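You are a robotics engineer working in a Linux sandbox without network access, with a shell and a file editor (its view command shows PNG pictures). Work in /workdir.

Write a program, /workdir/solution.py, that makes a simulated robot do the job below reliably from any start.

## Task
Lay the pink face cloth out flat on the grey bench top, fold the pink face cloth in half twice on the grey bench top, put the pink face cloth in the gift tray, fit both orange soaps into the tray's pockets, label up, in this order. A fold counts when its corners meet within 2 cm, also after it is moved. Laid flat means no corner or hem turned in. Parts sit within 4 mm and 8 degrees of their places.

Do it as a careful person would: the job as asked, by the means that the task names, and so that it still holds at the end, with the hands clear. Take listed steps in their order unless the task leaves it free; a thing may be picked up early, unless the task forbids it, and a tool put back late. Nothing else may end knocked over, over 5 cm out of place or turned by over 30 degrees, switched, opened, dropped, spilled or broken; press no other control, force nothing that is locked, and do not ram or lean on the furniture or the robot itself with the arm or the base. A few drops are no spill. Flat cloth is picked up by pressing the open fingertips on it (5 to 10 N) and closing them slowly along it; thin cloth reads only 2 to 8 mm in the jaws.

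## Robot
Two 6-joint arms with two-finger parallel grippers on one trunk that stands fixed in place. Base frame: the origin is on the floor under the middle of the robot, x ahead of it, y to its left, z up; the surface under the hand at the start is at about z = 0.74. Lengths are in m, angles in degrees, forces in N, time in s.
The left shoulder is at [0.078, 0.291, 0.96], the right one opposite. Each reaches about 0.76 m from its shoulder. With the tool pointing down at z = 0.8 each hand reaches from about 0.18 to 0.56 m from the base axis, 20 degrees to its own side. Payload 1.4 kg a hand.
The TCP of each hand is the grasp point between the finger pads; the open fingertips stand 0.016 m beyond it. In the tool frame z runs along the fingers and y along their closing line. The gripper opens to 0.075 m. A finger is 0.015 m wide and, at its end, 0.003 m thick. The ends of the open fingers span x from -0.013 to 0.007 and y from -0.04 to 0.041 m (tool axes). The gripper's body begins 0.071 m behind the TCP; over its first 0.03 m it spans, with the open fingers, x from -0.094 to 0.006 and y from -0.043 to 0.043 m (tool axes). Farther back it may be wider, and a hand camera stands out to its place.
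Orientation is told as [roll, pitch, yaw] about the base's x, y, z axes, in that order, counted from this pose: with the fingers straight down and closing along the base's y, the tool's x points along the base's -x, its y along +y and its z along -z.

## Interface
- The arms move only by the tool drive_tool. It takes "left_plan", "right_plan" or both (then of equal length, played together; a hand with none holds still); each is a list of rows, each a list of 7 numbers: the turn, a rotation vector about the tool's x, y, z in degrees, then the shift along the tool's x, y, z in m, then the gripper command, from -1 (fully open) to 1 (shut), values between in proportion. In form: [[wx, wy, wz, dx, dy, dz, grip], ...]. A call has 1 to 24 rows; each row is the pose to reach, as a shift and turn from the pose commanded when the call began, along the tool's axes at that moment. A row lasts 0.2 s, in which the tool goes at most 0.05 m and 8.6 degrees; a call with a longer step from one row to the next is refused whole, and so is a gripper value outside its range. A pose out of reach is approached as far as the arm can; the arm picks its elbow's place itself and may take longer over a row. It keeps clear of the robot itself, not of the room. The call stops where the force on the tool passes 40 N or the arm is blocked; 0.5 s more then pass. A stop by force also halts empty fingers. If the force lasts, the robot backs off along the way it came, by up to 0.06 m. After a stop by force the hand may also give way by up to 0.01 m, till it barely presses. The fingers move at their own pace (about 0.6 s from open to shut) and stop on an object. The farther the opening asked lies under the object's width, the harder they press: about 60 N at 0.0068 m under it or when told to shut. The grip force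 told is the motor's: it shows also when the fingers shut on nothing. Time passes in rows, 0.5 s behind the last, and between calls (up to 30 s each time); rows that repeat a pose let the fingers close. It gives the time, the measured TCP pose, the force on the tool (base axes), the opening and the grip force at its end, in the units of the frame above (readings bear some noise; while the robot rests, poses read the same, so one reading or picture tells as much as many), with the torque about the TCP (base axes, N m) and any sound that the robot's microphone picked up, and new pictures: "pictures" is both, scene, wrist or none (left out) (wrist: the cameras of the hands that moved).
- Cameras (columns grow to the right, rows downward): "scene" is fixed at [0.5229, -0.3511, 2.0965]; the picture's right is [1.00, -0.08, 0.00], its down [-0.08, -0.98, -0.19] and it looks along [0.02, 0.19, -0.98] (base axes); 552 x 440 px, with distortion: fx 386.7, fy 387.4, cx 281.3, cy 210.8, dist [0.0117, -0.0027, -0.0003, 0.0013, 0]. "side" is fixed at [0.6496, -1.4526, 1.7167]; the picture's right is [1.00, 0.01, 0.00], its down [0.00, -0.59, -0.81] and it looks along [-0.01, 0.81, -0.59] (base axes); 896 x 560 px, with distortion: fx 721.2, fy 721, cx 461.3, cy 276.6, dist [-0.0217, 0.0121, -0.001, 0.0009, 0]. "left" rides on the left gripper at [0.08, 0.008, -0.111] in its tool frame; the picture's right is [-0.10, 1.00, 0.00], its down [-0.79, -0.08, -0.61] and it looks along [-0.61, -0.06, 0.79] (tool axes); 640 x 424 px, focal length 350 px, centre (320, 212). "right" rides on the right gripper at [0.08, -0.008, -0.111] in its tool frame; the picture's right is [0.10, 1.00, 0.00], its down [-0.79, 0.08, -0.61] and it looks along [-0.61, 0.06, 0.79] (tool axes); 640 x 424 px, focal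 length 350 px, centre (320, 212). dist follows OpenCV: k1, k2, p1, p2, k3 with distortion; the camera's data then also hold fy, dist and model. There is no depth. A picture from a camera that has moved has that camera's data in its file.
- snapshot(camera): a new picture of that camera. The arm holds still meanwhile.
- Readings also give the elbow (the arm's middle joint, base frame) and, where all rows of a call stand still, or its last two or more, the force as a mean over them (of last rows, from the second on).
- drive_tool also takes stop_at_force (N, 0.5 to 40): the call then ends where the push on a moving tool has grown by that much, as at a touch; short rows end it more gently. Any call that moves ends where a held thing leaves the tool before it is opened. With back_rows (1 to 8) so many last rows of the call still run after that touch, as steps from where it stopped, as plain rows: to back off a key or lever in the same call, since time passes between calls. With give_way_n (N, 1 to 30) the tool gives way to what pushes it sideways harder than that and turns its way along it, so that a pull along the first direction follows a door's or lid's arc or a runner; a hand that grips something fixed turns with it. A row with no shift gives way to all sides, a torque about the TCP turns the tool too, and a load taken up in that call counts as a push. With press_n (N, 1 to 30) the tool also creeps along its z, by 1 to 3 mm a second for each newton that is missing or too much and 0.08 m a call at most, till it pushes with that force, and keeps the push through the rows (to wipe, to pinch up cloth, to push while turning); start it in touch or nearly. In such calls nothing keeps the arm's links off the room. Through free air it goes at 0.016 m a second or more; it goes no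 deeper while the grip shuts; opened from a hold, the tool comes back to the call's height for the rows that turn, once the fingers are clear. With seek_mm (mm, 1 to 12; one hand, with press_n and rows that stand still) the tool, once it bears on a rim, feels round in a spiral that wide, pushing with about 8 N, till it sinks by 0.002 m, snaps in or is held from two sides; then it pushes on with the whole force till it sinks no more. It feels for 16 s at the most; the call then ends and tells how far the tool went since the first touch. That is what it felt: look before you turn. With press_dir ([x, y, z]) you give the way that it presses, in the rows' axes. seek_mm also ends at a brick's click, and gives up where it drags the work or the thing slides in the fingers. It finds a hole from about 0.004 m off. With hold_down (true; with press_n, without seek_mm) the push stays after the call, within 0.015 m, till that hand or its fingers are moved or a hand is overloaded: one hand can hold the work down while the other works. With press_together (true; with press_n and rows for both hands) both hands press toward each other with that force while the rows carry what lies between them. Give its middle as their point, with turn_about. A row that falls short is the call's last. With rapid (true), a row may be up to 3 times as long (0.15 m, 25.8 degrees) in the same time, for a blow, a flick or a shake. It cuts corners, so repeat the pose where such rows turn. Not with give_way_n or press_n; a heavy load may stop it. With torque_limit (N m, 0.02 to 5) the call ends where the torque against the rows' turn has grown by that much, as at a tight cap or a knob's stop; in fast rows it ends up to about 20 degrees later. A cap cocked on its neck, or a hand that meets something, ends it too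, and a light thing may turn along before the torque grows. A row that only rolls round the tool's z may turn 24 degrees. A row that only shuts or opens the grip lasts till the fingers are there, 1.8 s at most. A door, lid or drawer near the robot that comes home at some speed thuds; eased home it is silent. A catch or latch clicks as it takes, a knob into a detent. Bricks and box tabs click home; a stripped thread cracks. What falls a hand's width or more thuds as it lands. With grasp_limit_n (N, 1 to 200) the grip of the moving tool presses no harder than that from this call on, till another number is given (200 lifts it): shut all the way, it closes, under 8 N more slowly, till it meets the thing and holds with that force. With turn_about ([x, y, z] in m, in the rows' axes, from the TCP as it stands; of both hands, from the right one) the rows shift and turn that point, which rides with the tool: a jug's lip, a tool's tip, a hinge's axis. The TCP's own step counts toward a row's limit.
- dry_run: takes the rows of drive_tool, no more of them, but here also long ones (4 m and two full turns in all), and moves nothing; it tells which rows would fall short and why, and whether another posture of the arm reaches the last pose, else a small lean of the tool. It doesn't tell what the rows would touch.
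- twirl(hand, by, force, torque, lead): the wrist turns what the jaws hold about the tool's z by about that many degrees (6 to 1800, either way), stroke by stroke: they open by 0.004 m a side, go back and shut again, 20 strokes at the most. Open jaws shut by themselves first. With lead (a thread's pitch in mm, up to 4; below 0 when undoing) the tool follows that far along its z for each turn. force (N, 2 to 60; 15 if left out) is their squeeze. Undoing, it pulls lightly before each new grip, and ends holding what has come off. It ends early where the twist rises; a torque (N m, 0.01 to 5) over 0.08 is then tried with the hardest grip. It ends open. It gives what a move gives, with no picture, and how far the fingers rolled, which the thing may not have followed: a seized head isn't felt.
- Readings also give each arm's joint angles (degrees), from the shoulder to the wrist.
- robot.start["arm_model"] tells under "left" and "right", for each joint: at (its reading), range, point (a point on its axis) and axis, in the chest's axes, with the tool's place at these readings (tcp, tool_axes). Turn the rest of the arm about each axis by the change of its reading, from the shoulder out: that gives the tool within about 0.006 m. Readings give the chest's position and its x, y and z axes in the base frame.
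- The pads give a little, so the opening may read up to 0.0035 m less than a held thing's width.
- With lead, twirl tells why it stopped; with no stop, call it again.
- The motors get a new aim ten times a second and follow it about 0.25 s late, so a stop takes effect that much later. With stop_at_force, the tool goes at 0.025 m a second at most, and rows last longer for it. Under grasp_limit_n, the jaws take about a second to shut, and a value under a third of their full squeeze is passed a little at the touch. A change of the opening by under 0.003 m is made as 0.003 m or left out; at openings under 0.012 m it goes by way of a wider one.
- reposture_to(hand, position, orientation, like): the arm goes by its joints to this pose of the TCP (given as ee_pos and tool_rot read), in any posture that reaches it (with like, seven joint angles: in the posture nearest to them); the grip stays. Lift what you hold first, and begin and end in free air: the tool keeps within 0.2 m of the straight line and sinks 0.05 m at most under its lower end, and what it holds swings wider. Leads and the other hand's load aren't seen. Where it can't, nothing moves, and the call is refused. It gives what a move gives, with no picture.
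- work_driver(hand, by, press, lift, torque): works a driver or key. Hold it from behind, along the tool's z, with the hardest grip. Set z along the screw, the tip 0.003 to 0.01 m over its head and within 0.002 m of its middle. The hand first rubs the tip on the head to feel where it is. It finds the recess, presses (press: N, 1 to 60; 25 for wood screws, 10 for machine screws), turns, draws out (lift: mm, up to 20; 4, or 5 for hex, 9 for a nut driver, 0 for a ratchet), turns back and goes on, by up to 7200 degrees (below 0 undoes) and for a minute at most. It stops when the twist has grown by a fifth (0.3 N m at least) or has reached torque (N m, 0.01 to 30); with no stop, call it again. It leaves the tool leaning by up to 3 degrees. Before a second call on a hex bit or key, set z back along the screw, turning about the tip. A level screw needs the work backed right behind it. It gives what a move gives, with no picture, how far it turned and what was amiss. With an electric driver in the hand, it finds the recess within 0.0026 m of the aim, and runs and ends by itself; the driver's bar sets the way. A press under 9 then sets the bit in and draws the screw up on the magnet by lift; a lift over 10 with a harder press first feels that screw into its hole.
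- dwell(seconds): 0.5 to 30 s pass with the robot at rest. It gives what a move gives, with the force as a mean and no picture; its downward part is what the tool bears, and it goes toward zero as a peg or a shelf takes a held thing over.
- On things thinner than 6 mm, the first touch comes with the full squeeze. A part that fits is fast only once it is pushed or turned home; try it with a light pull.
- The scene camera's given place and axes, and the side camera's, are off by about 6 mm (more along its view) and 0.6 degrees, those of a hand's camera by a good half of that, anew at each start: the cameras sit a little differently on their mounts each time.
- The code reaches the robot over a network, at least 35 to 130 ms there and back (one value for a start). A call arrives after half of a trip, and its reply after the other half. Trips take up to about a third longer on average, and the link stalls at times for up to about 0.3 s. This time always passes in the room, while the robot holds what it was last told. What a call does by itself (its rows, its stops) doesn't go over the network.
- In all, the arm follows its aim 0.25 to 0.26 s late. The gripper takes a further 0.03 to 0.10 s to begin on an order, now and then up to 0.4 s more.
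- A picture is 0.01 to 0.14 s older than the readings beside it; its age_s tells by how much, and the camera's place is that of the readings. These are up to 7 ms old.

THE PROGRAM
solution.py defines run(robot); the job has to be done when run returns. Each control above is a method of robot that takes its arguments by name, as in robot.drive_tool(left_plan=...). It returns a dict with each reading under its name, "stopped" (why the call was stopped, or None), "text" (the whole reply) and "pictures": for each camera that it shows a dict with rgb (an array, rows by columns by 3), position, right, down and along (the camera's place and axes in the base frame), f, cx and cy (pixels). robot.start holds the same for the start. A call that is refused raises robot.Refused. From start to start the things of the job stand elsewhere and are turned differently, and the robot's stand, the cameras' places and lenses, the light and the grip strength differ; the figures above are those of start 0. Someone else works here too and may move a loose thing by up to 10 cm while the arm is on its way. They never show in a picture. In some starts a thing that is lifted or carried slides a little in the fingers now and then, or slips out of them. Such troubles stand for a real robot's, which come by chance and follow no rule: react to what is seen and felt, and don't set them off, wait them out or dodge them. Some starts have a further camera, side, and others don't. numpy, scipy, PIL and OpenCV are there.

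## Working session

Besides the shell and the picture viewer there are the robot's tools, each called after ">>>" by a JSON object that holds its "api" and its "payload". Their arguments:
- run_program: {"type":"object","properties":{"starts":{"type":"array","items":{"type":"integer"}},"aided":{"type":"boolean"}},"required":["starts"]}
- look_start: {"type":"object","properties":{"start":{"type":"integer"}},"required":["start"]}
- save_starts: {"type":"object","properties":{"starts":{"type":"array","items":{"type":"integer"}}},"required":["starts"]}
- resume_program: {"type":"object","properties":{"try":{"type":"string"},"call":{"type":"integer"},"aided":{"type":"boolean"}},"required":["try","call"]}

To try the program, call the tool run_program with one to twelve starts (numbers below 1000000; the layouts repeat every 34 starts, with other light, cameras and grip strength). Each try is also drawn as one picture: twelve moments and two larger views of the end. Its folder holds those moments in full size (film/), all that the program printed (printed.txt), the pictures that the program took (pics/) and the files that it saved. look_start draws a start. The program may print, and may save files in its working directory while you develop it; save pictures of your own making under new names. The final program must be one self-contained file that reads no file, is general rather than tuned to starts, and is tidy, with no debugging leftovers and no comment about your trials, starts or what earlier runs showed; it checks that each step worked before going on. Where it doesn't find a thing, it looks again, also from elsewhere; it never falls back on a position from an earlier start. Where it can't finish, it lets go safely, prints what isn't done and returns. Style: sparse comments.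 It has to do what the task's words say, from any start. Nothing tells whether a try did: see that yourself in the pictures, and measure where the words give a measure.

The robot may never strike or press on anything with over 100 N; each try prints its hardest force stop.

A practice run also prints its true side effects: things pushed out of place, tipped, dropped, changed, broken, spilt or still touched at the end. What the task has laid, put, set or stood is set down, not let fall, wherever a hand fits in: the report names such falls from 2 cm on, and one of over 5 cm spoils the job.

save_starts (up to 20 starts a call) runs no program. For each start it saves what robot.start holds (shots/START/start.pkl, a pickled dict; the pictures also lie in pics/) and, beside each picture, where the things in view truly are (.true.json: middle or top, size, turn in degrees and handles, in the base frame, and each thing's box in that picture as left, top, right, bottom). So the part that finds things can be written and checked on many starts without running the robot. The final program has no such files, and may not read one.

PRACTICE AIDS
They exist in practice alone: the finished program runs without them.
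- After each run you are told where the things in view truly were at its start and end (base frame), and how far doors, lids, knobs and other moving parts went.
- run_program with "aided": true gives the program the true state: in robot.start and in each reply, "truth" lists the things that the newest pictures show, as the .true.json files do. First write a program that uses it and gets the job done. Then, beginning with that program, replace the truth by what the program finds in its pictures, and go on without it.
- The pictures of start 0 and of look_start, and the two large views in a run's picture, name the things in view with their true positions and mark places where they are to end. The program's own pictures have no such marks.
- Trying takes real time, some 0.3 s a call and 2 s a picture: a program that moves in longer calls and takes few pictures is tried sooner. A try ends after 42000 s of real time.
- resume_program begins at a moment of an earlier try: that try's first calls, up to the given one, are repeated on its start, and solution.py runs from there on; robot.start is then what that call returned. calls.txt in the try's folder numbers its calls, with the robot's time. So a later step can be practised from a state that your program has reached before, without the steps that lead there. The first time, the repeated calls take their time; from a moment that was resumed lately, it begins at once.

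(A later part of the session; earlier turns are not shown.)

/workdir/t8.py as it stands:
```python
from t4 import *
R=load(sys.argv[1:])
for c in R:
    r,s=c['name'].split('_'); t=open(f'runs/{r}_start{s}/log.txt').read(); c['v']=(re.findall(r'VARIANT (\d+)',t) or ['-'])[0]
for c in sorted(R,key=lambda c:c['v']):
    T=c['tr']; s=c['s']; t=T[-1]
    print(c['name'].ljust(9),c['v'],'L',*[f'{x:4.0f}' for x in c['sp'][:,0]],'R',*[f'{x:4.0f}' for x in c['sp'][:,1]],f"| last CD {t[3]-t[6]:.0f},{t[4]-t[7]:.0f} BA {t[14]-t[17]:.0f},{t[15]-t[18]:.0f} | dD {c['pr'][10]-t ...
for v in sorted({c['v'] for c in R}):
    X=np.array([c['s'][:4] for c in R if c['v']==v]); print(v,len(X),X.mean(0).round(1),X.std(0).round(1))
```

>>> {"api": "run_program", "payload": {"starts": [1124,1126,1128,1130,1132,1133,1135,1136,1138,1142,1145,1149], "aided": true}}

```text
start 1124: the program ran to its end; ended at 1550 s after 943 calls; force stops 0; side effects: none; picture: runs/085_start1124/film.png
truly, at the start (base frame, m): pink face cloth middle [0.692, 0.328, 0.758], its own corners [[0.685, 0.354, 0.743], [0.561, 0.329, 0.745], [0.607, 0.318, 0.764], [0.762, 0.249, 0.743]], 36% lying open; grey bench top top [0.595, -0.13, 0.74], turned -90.0 degrees; gift tray top [0.57, -0.204, 0.745], turned 169.0 degrees; wooden gift tray middle [0.54, -0.198, 0.756], turned 169.0 degrees; lemongrass guest soap middle [0.282, -0.236, 0.754], turned -97.0 degrees; lemongrass guest soap middle [0.273, -0.313, 0.754], turned -97.0 degrees; white soap tray middle [0.277, -0.274, 0.744], turned -97.0 degrees
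truly, at the end (base frame, m): pink face cloth middle [0.348, 0.112, 0.747], its own corners [[0.446, 0.228, 0.743], [0.444, 0.214, 0.755], [0.374, -0.034, 0.756], [0.375, -0.028, 0.743]], 51% lying open; grey bench top top [0.595, -0.13, 0.74], turned -90.0 degrees; gift tray top [0.57, -0.204, 0.745], turned 169.0 degrees; wooden gift tray middle [0.54, -0.198, 0.756], turned 169.0 degrees; lemongrass guest soap middle [0.282, -0.236, 0.754], turned -97.0 degrees; lemongrass guest soap middle [0.273, -0.313, 0.754], turned -97.0 degrees; white soap tray middle [0.277, -0.274, 0.744], turned -97.0 degrees

start 1126: the program ran to its end; ended at 304 s after 220 calls; force stops 0; side effects: none; picture: runs/085_start1126/film.png
truly, at the start (base frame, m): pink face cloth middle [0.625, 0.208, 0.755], its own corners [[0.624, 0.241, 0.742], [0.502, 0.246, 0.746], [0.527, 0.112, 0.743], [0.686, 0.118, 0.743]], 48% lying open; grey bench top top [0.545, -0.18, 0.74], turned -90.0 degrees; gift tray top [0.438, -0.208, 0.745], turned -79.0 degrees; wooden gift tray middle [0.444, -0.238, 0.756], turned -79.0 degrees; lemongrass guest soap middle [0.237, -0.267, 0.754], turned -87.0 degrees; lemongrass guest soap middle [0.24, -0.345, 0.754], turned -87.0 degrees; white soap tray middle [0.239, -0.306, 0.744], turned -87.0 degrees
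truly, at the end (base frame, m): pink face cloth middle [0.447, -0.202, 0.761], its own corners [[0.516, -0.243, 0.771], [0.518, -0.257, 0.764], [0.518, -0.256, 0.748], [0.517, -0.246, 0.748]], 26% lying open; grey bench top top [0.545, -0.18, 0.74], turned -90.0 degrees; gift tray top [0.437, -0.208, 0.745], turned -79.0 degrees; wooden gift tray middle [0.444, -0.238, 0.756], turned -79.0 degrees; lemongrass guest soap middle [0.419, -0.344, 0.771], turned -169.0 degrees; lemongrass guest soap middle [0.508, -0.327, 0.771], turned -169.0 degrees; white soap tray middle [0.239, -0.306, 0.744], turned -87.0 degrees

start 1128: the program ran to its end; ended at 394 s after 285 calls; force stops 0; side effects: none; picture: runs/085_start1128/film.png
truly, at the start (base frame, m): pink face cloth middle [0.563, 0.284, 0.758], its own corners [[0.553, 0.309, 0.742], [0.437, 0.252, 0.745], [0.486, 0.219, 0.762], [0.647, 0.232, 0.743]], 38% lying open; grey bench top top [0.545, -0.18, 0.74], turned -90.0 degrees; gift tray top [0.489, -0.25, 0.745], turned -167.0 degrees; wooden gift tray middle [0.459, -0.257, 0.756], turned -167.0 degrees; lemongrass guest soap middle [0.235, -0.226, 0.754], turned -102.0 degrees; lemongrass guest soap middle [0.219, -0.302, 0.754], turned -102.0 degrees; white soap tray middle [0.227, -0.264, 0.744], turned -102.0 degrees
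truly, at the end (base frame, m): pink face cloth middle [0.5, -0.249, 0.759], its own corners [[0.573, -0.289, 0.77], [0.572, -0.304, 0.756], [0.575, -0.303, 0.748], [0.575, -0.292, 0.748]], 26% lying open; grey bench top top [0.545, -0.18, 0.74], turned -90.0 degrees; gift tray top [0.489, -0.249, 0.745], turned -167.0 degrees; wooden gift tray middle [0.459, -0.257, 0.756], turned -167.0 degrees; lemongrass guest soap middle [0.35, -0.236, 0.771], turned -76.0 degrees; lemongrass guest soap middle [0.373, -0.325, 0.771], turned -77.0 degrees; white soap tray middle [0.227, -0.264, 0.744], turned -102.0 degrees

start 1130: the program ran to its end; ended at 321 s after 230 calls; force stops 0; side effects: none; picture: runs/085_start1130/film.png
truly, at the start (base frame, m): pink face cloth middle [0.598, 0.228, 0.756], its own corners [[0.598, 0.267, 0.743], [0.469, 0.212, 0.75], [0.531, 0.127, 0.745], [0.693, 0.175, 0.744]], 43% lying open; grey bench top top [0.545, -0.18, 0.74], turned -90.0 degrees; gift tray top [0.481, -0.342, 0.745], turned 159.0 degrees; wooden gift tray middle [0.452, -0.33, 0.756], turned 159.0 degrees; lemongrass guest soap middle [0.235, -0.284, 0.754], turned -98.0 degrees; lemongrass guest soap middle [0.224, -0.362, 0.754], turned -98.0 degrees; white soap tray middle [0.23, -0.323, 0.744], turned -98.0 degrees
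truly, at the end (base frame, m): pink face cloth middle [0.494, -0.353, 0.76], its own corners [[0.53, -0.428, 0.769], [0.526, -0.436, 0.757], [0.519, -0.433, 0.748], [0.532, -0.428, 0.748]], 26% lying open; grey bench top top [0.545, -0.18, 0.74], turned -90.0 degrees; gift tray top [0.481, -0.342, 0.745], turned 159.0 degrees; wooden gift tray middle [0.452, -0.33, 0.756], turned 159.0 degrees; lemongrass guest soap middle [0.376, -0.251, 0.771], turned -112.0 degrees; lemongrass guest soap middle [0.343, -0.337, 0.771], turned -111.0 degrees; white soap tray middle [0.23, -0.323, 0.744], turned -98.0 degrees

start 1132: the program ran to its end; ended at 352 s after 247 calls; force stops 0; side effects: none; picture: runs/085_start1132/film.png
truly, at the start (base frame, m): pink face cloth middle [0.613, 0.448, 0.758], its own corners [[0.604, 0.472, 0.743], [0.485, 0.457, 0.745], [0.521, 0.416, 0.761], [0.678, 0.367, 0.743]], 39% lying open; grey bench top top [0.595, -0.03, 0.74], turned -90.0 degrees; gift tray top [0.557, -0.184, 0.745], turned -140.0 degrees; wooden gift tray middle [0.534, -0.204, 0.756], turned -140.0 degrees; lemongrass guest soap middle [0.284, -0.129, 0.754], turned -98.0 degrees; lemongrass guest soap middle [0.274, -0.206, 0.754], turned -98.0 degrees; white soap tray middle [0.279, -0.167, 0.744], turned -98.0 degrees
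truly, at the end (base frame, m): pink face cloth middle [0.571, -0.198, 0.76], its own corners [[0.59, -0.281, 0.775], [0.573, -0.291, 0.756], [0.575, -0.29, 0.75], [0.577, -0.281, 0.748]], 26% lying open; grey bench top top [0.595, -0.03, 0.74], turned -90.0 degrees; gift tray top [0.557, -0.184, 0.745], turned -140.0 degrees; wooden gift tray middle [0.534, -0.204, 0.756], turned -140.0 degrees; lemongrass guest soap middle [0.487, -0.303, 0.771], turned -50.0 degrees; lemongrass guest soap middle [0.428, -0.233, 0.771], turned -50.0 degrees; white soap tray middle [0.279, -0.167, 0.744], turned -98.0 degrees

start 1133: the program ran to its end; ended at 327 s after 230 calls; force stops 0; side effects: none; picture: runs/085_start1133/film.png
truly, at the start (base frame, m): pink face cloth middle [0.587, 0.236, 0.757], its own corners [[0.582, 0.262, 0.743], [0.458, 0.246, 0.749], [0.508, 0.158, 0.747], [0.655, 0.157, 0.743]], 40% lying open; grey bench top top [0.595, -0.18, 0.74], turned -90.0 degrees; gift tray top [0.488, -0.293, 0.745], turned -78.0 degrees; wooden gift tray middle [0.495, -0.323, 0.756], turned -78.0 degrees; lemongrass guest soap middle [0.3, -0.281, 0.754], turned -99.0 degrees; lemongrass guest soap middle [0.289, -0.358, 0.754], turned -99.0 degrees; white soap tray middle [0.295, -0.319, 0.744], turned -99.0 degrees
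truly, at the end (base frame, m): pink face cloth middle [0.488, -0.295, 0.759], its own corners [[0.566, -0.328, 0.769], [0.562, -0.345, 0.761], [0.564, -0.346, 0.749], [0.562, -0.337, 0.748]], 26% lying open; grey bench top top [0.595, -0.18, 0.74], turned -90.0 degrees; gift tray top [0.488, -0.293, 0.745], turned -78.0 degrees; wooden gift tray middle [0.494, -0.324, 0.756], turned -78.0 degrees; lemongrass guest soap middle [0.47, -0.431, 0.771], turned -168.0 degrees; lemongrass guest soap middle [0.56, -0.413, 0.771], turned 12.0 degrees; white soap tray middle [0.295, -0.319, 0.744], turned -99.0 degrees

start 1135: the program ran to its end; ended at 328 s after 239 calls; force stops 0; side effects: none; picture: runs/085_start1135/film.png
truly, at the start (base frame, m): pink face cloth middle [0.623, 0.338, 0.757], its own corners [[0.614, 0.366, 0.743], [0.495, 0.32, 0.747], [0.549, 0.249, 0.746], [0.71, 0.28, 0.743]], 41% lying open; grey bench top top [0.645, -0.13, 0.74], turned -90.0 degrees; gift tray top [0.522, -0.146, 0.745], turned -79.0 degrees; wooden gift tray middle [0.527, -0.177, 0.756], turned -79.0 degrees; lemongrass guest soap middle [0.336, -0.182, 0.754], turned -106.0 degrees; lemongrass guest soap middle [0.314, -0.257, 0.754], turned -106.0 degrees; white soap tray middle [0.325, -0.219, 0.744], turned -106.0 degrees
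truly, at the end (base frame, m): pink face cloth middle [0.535, -0.15, 0.76], its own corners [[0.611, -0.181, 0.768], [0.611, -0.198, 0.758], [0.617, -0.193, 0.753], [0.609, -0.193, 0.748]], 25% lying open; grey bench top top [0.645, -0.13, 0.74], turned -90.0 degrees; gift tray top [0.522, -0.146, 0.745], turned -79.0 degrees; wooden gift tray middle [0.527, -0.177, 0.756], turned -79.0 degrees; lemongrass guest soap middle [0.501, -0.284, 0.771], turned -169.0 degrees; lemongrass guest soap middle [0.592, -0.267, 0.771], turned -169.0 degrees; white soap tray middle [0.325, -0.219, 0.744], turned -106.0 degrees

start 1136: the program ran to its end; ended at 347 s after 252 calls; force stops 0; side effects: none; picture: runs/085_start1136/film.png
truly, at the start (base frame, m): pink face cloth middle [0.64, 0.214, 0.755], its own corners [[0.641, 0.245, 0.742], [0.519, 0.257, 0.746], [0.534, 0.127, 0.743], [0.698, 0.119, 0.743]], 48% lying open; grey bench top top [0.645, -0.23, 0.74], turned -90.0 degrees; gift tray top [0.6, -0.412, 0.745], turned 135.0 degrees; wooden gift tray middle [0.578, -0.39, 0.756], turned 135.0 degrees; lemongrass guest soap middle [0.33, -0.295, 0.754], turned -91.0 degrees; lemongrass guest soap middle [0.328, -0.373, 0.754], turned -91.0 degrees; white soap tray middle [0.329, -0.334, 0.744], turned -91.0 degrees
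truly, at the end (base frame, m): pink face cloth middle [0.61, -0.426, 0.76], its own corners [[0.62, -0.508, 0.766], [0.602, -0.514, 0.759], [0.6, -0.512, 0.75], [0.607, -0.506, 0.748]], 26% lying open; grey bench top top [0.645, -0.23, 0.74], turned -90.0 degrees; gift tray top [0.599, -0.413, 0.745], turned 135.0 degrees; wooden gift tray middle [0.577, -0.391, 0.756], turned 135.0 degrees; lemongrass guest soap middle [0.474, -0.353, 0.771], turned -135.0 degrees; lemongrass guest soap middle [0.539, -0.287, 0.771], turned -135.0 degrees; white soap tray middle [0.329, -0.335, 0.744], turned -91.0 degrees

start 1138: the program ran to its end; ended at 345 s after 246 calls; force stops 0; side effects: none; picture: runs/085_start1138/film.png
truly, at the start (base frame, m): pink face cloth middle [0.574, 0.228, 0.759], its own corners [[0.565, 0.249, 0.743], [0.452, 0.186, 0.745], [0.502, 0.161, 0.762], [0.665, 0.179, 0.744]], 36% lying open; grey bench top top [0.595, -0.23, 0.74], turned -90.0 degrees; gift tray top [0.531, -0.44, 0.745], turned -158.0 degrees; wooden gift tray middle [0.502, -0.452, 0.756], turned -158.0 degrees; lemongrass guest soap middle [0.29, -0.331, 0.754], turned -90.0 degrees; lemongrass guest soap middle [0.29, -0.409, 0.754], turned -90.0 degrees; white soap tray middle [0.29, -0.37, 0.744], turned -90.0 degrees
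truly, at the end (base frame, m): pink face cloth middle [0.534, -0.458, 0.759], its own corners [[0.504, -0.539, 0.766], [0.492, -0.539, 0.757], [0.491, -0.538, 0.749], [0.501, -0.532, 0.748]], 26% lying open; grey bench top top [0.595, -0.23, 0.74], turned -90.0 degrees; gift tray top [0.531, -0.441, 0.745], turned -158.0 degrees; wooden gift tray middle [0.502, -0.452, 0.756], turned -158.0 degrees; lemongrass guest soap middle [0.427, -0.531, 0.771], turned -68.0 degrees; lemongrass guest soap middle [0.392, -0.447, 0.771], turned -68.0 degrees; white soap tray middle [0.29, -0.37, 0.744], turned -90.0 degrees

start 1142: the program ran to its end; ended at 325 s after 230 calls; force stops 0; side effects: none; picture: runs/085_start1142/film.png
truly, at the start (base frame, m): pink face cloth middle [0.581, 0.247, 0.755], its own corners [[0.58, 0.279, 0.742], [0.459, 0.284, 0.748], [0.482, 0.154, 0.743], [0.641, 0.157, 0.743]], 47% lying open; grey bench top top [0.595, -0.18, 0.74], turned -90.0 degrees; gift tray top [0.473, -0.265, 0.745], turned -90.0 degrees; wooden gift tray middle [0.473, -0.296, 0.756], turned -90.0 degrees; lemongrass guest soap middle [0.282, -0.262, 0.754], turned -102.0 degrees; lemongrass guest soap middle [0.266, -0.338, 0.754], turned -102.0 degrees; white soap tray middle [0.274, -0.3, 0.744], turned -102.0 degrees
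truly, at the end (base frame, m): pink face cloth middle [0.485, -0.27, 0.76], its own corners [[0.552, -0.32, 0.767], [0.547, -0.335, 0.761], [0.548, -0.34, 0.75], [0.539, -0.332, 0.748]], 26% lying open; grey bench top top [0.595, -0.18, 0.74], turned -90.0 degrees; gift tray top [0.473, -0.265, 0.745], turned -90.0 degrees; wooden gift tray middle [0.473, -0.296, 0.756], turned -90.0 degrees; lemongrass guest soap middle [0.52, -0.396, 0.771], turned 0.0 degrees; lemongrass guest soap middle [0.427, -0.395, 0.771], turned -179.0 degrees; white soap tray middle [0.274, -0.3, 0.744], turned -102.0 degrees

start 1145: the program ran to its end; ended at 337 s after 241 calls; force stops 0; side effects: none; picture: runs/085_start1145/film.png
truly, at the start (base frame, m): pink face cloth middle [0.656, 0.208, 0.756], its own corners [[0.648, 0.233, 0.743], [0.528, 0.194, 0.746], [0.586, 0.108, 0.744], [0.743, 0.146, 0.743]], 42% lying open; grey bench top top [0.595, -0.23, 0.74], turned -90.0 degrees; gift tray top [0.546, -0.365, 0.745], turned -137.0 degrees; wooden gift tray middle [0.523, -0.386, 0.756], turned -137.0 degrees; lemongrass guest soap middle [0.285, -0.326, 0.754], turned -90.0 degrees; lemongrass guest soap middle [0.285, -0.404, 0.754], turned -90.0 degrees; white soap tray middle [0.285, -0.365, 0.744], turned -90.0 degrees
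truly, at the end (base frame, m): pink face cloth middle [0.57, -0.378, 0.76], its own corners [[0.578, -0.463, 0.769], [0.567, -0.469, 0.757], [0.567, -0.467, 0.748], [0.574, -0.46, 0.748]], 26% lying open; grey bench top top [0.595, -0.23, 0.74], turned -90.0 degrees; gift tray top [0.545, -0.366, 0.745], turned -137.0 degrees; wooden gift tray middle [0.523, -0.387, 0.756], turned -137.0 degrees; lemongrass guest soap middle [0.481, -0.49, 0.771], turned 133.0 degrees; lemongrass guest soap middle [0.418, -0.423, 0.771], turned 133.0 degrees; white soap tray middle [0.285, -0.365, 0.744], turned -90.0 degrees

start 1149: the program ran to its end; ended at 1338 s after 861 calls; force stops 0; side effects: none; picture: runs/085_start1149/film.png
truly, at the start (base frame, m): pink face cloth middle [0.587, 0.232, 0.757], its own corners [[0.579, 0.258, 0.743], [0.461, 0.209, 0.75], [0.521, 0.136, 0.751], [0.679, 0.175, 0.743]], 41% lying open; grey bench top top [0.545, -0.18, 0.74], turned -90.0 degrees; gift tray top [0.47, -0.244, 0.745], turned -113.0 degrees; wooden gift tray middle [0.458, -0.272, 0.756], turned -113.0 degrees; lemongrass guest soap middle [0.231, -0.26, 0.754], turned -83.0 degrees; lemongrass guest soap middle [0.241, -0.337, 0.754], turned -83.0 degrees; white soap tray middle [0.236, -0.299, 0.744], turned -83.0 degrees
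truly, at the end (base frame, m): pink face cloth middle [0.414, 0.244, 0.748], its own corners [[0.59, 0.225, 0.743], [0.357, 0.35, 0.749], [0.287, 0.288, 0.743], [0.45, 0.353, 0.744]], 51% lying open; grey bench top top [0.545, -0.18, 0.74], turned -90.0 degrees; gift tray top [0.464, -0.266, 0.745], turned -116.0 degrees; wooden gift tray middle [0.45, -0.294, 0.756], turned -116.0 degrees; lemongrass guest soap middle [0.231, -0.26, 0.754], turned -83.0 degrees; lemongrass guest soap middle [0.241, -0.337, 0.754], turned -83.0 degrees; white soap tray middle [0.236, -0.299, 0.744], turned -83.0 degrees
Not done: folding the cloth and putting it in the tray and fitting the soaps (the cloth does not lie flat).
```

```bash
cd /workdir; python3 q.py 085; python3 t8.py 085
```

```text
085_1124 f1   0  -6   0 -14 |f2  -:stopped in r -:stopped in r -:doubled -:level left - -:doubled 1:doubled 1:stopped in r 1:doubled 1:doubled 1:doubled
085_1126 f1   2 -13   8 -10 |f2 -12  -2 -11   2   1  11 m18 |d   2   3   0  -1   2 -11 M14 |held  -5  -1 -19   5 -12   6 w11.5 ez9 ar0.255
085_1128 f1  -2 -13  18 -17 |f2 -12   3 -14   8   1  12 m16 |d   1  -1   2  -2   2 -11 M16 |held  -5   1  -9   6 -19  11 w10.9 ez10 ar0.250 -:level right  1:again 2:again
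085_1130 f1  -4 -16  12 -18 |f2 -15   5 -12   0  -4   9 m16 |d   6   6   2   3   3  -7 M14 |held   2   2  -5  -1 -10   3 w10.9 ez2 ar0.251
085_1132 f1   6  -4  10 -12 |f2  -6  -6  -5  -5   9  -4 m16 |d  -1   1  -3   0   2  -4 M20 |held  -6  -7  -9  -6  -7  -2 w11.2 ez9 ar0.268
085_1133 f1   1  -7   5 -11 |f2  -6  -3  -6   1   7  -1 m13 |d  -4   3  -3   1   0  -5 M18 |held  -6  -1 -14   8 -14   0 w11.5 ez2 ar0.263
085_1135 f1   5  -6   9 -16 |f2  -6  -6  -9   1   5   4 m15 |d   5  -3   4  -2   6  -9 M17 |held  -5  -7  -7   0  -8   2 w10.9 ez5 ar0.251
085_1136 f1   1  -8   5 -12 |f2  -8   0  -8  -1   9  -4 m17 |d  -1   1  -1  -1  -1  -7 M20 |held  -6  -2 -13  -1 -12  -4 w10.7 ez2 ar0.276 1:again W:stopped in r
085_1138 f1   2 -13   5 -14 |f2 -12  -2 -12  -3  -1   1 m13 |d   1   0   1   0   1  -9 M13 |held  -3  -3 -10  -3 -14  -1 w11.2 ez5 ar0.273 1:again
085_1142 f1   9  -1   5 -12 |f2  -2 -11   0  -5  10  -4 m14 |d  -7   3  -4  -3   1 -10 M20 |held  -8 -11 -16  -4 -19  -5 w11.0 ez4 ar0.265
085_1145 f1  -1 -10   7 -13 |f2  -9   0  -7  -2   5   2 m14 |d   0   1  -4   2  -4  -7 M12 |held  -2  -5 -11  -2  -6  -4 w11.0 ez10 ar0.269 -:level right  W:again
085_1149 f1   1 -13   6 -15 |f2 -13  -1 -10  -4   3  -2 m16 |d   2  -2  -2   0   2  -6 M17 |held  -6  -2 -12  -2 -17  -2 w6.9 ez6 ar0.251 W:tray moved [ W:SHAKE right  W:stopped in r W:stopped in r W:stopped in r W:SHAKE left [ W:SHAKE left [ W:stopped in r W:stopped in r W:SHAKE left [ W:stopped in r W:stopped in r
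f1   [1.8, -9.5, 8.2, -13.6] [3.5, 4.4, 3.8, 2.5]
f2   [-9.2, -2.1, -8.5, -0.7, 4.1, 2.2] [3.8, 4.2, 3.8, 3.6, 4.3, 5.8]
d    [0.4, 1.1, -0.7, -0.3, 1.3, -7.8] [3.5, 2.5, 2.6, 1.7, 2.4, 2.2]
fin  [-8.8, -1.0, -9.3, -1.0, 5.4, -5.6] [2.7, 5.2, 2.6, 3.8, 4.3, 4.8]
bed  [-80.5, 66.7, -85.3, 58.4] [13.2, 16.9, 11.1, 7.6]
fin CD [-14.6   4.6] [2.8 2.4] CB [-0.5  0. ] [2.1 3.8] ok 11 of 12
085_1124  - L  133  131  124  123 R  136  138  130  122 | last CD -60,-6 BA -39,7 | dD 8,-15 dA -3,-5 | BA   5 -11 CD   6  -9 z 8 14
085_1124  - L  135  132  123  124 R  145  140  126  123 | last CD -52,-7 BA -33,1 | dD 1,-2 dA -4,1 | BA   2 -10 CD   8 -11 z 15 14
085_1124  - L  134  131  127  127 R  134  136  127  126 | last CD -60,-15 BA -52,11 | dD -5,-9 dA 2,-5 | BA   2  -8 CD  -2 -12 z 18 15
085_1124  - L  135  133  120  121 R  134  136  124  122 | last CD -59,-9 BA -48,3 | dD 3,-6 dA -3,-2 | BA   6  -9 CD   9 -11 z 9 12
085_1124  - L  137  133  127  126 R  130  132  126  122 | last CD -59,-6 BA -57,8 | dD 0,-6 dA -1,-3 | BA   0  -6 CD   0 -14 z 16 15
085_1126  - L  135  137  130  130 R  146  132  131  131 | last CD -55,-8 BA -45,-3 | dD 2,-5 dA -4,2 | BA   2 -13 CD   8 -10 z 12 17 f2 -12  -2 -11   2   1  11  18
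085_1128  - L  142  140  135  135 R  140  131  125  130 | last CD -53,-9 BA -49,2 | dD -10,-3 dA 8,3 | BA  -2 -13 CD  18 -17 z 12 12 f2 -12   3 -14   8   1  12  16
085_1130  - L  133  138  132  132 R  132  132  124  126 | last CD -56,-8 BA -65,1 | dD -9,-2 dA 12,9 | BA  -4 -16 CD  12 -18 z 14 16 f2 -15   5 -12   0  -4   9  16
085_1132  - L  139  138  128  126 R  136  134  122  123 | last CD -49,-10 BA -47,23 | dD -11,-8 dA 24,5 | BA   6  -4 CD  10 -12 z 6 14 f2  -6  -6  -5  -5   9  -4  16
085_1133  - L  133  140  132  132 R  135  131  125  124 | last CD -54,-10 BA -53,3 | dD -9,-3 dA -1,4 | BA   1  -7 CD   5 -11 z 15 15 f2  -6  -3  -6   1   7  -1  13
085_1135  - L  146  142  134  130 R  147  137  132  129 | last CD -28,-14 BA -31,0 | dD 0,-8 dA -4,-1 | BA   5  -6 CD   9 -16 z 7 12 f2  -6  -6  -9   1   5   4  15
085_1136  - L  140  136  125  125 R  139  134  121  121 | last CD -50,-7 BA -46,1 | dD -7,-9 dA 2,2 | BA   1  -8 CD   5 -12 z 7 16 f2  -8   0  -8  -1   9  -4  17
085_1138  - L  137  139  132  130 R  139  136  127  127 | last CD -49,-12 BA -42,-2 | dD -4,-12 dA -7,-2 | BA   2 -13 CD   5 -14 z 12 14 f2 -12  -2 -12  -3  -1   1  13
085_1142  - L  135  138  130  128 R  133  131  118  118 | last CD -52,-9 BA -60,0 | dD 2,-2 dA 4,0 | BA   9  -1 CD   5 -12 z 20 15 f2  -2 -11   0  -5  10  -4  14
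085_1145  - L  136  136  135  133 R  132  135  126  124 | last CD -46,-5 BA -47,5 | dD -2,-7 dA -1,3 | BA  -1 -10 CD   7 -13 z 14 13 f2  -9   0  -7  -2   5   2  14
085_1149  - L  138  140  132  130 R  134  131  122  124 | last CD -46,-10 BA -56,-5 | dD -2,-7 dA 0,3 | BA   1 -13 CD   6 -15 z 13 17 f2 -13  -1 -10  -4   3  -2  16
- 16 [  2.2  -9.2   6.9 -12.9] [3.2 3.8 4.4 2.5]
```

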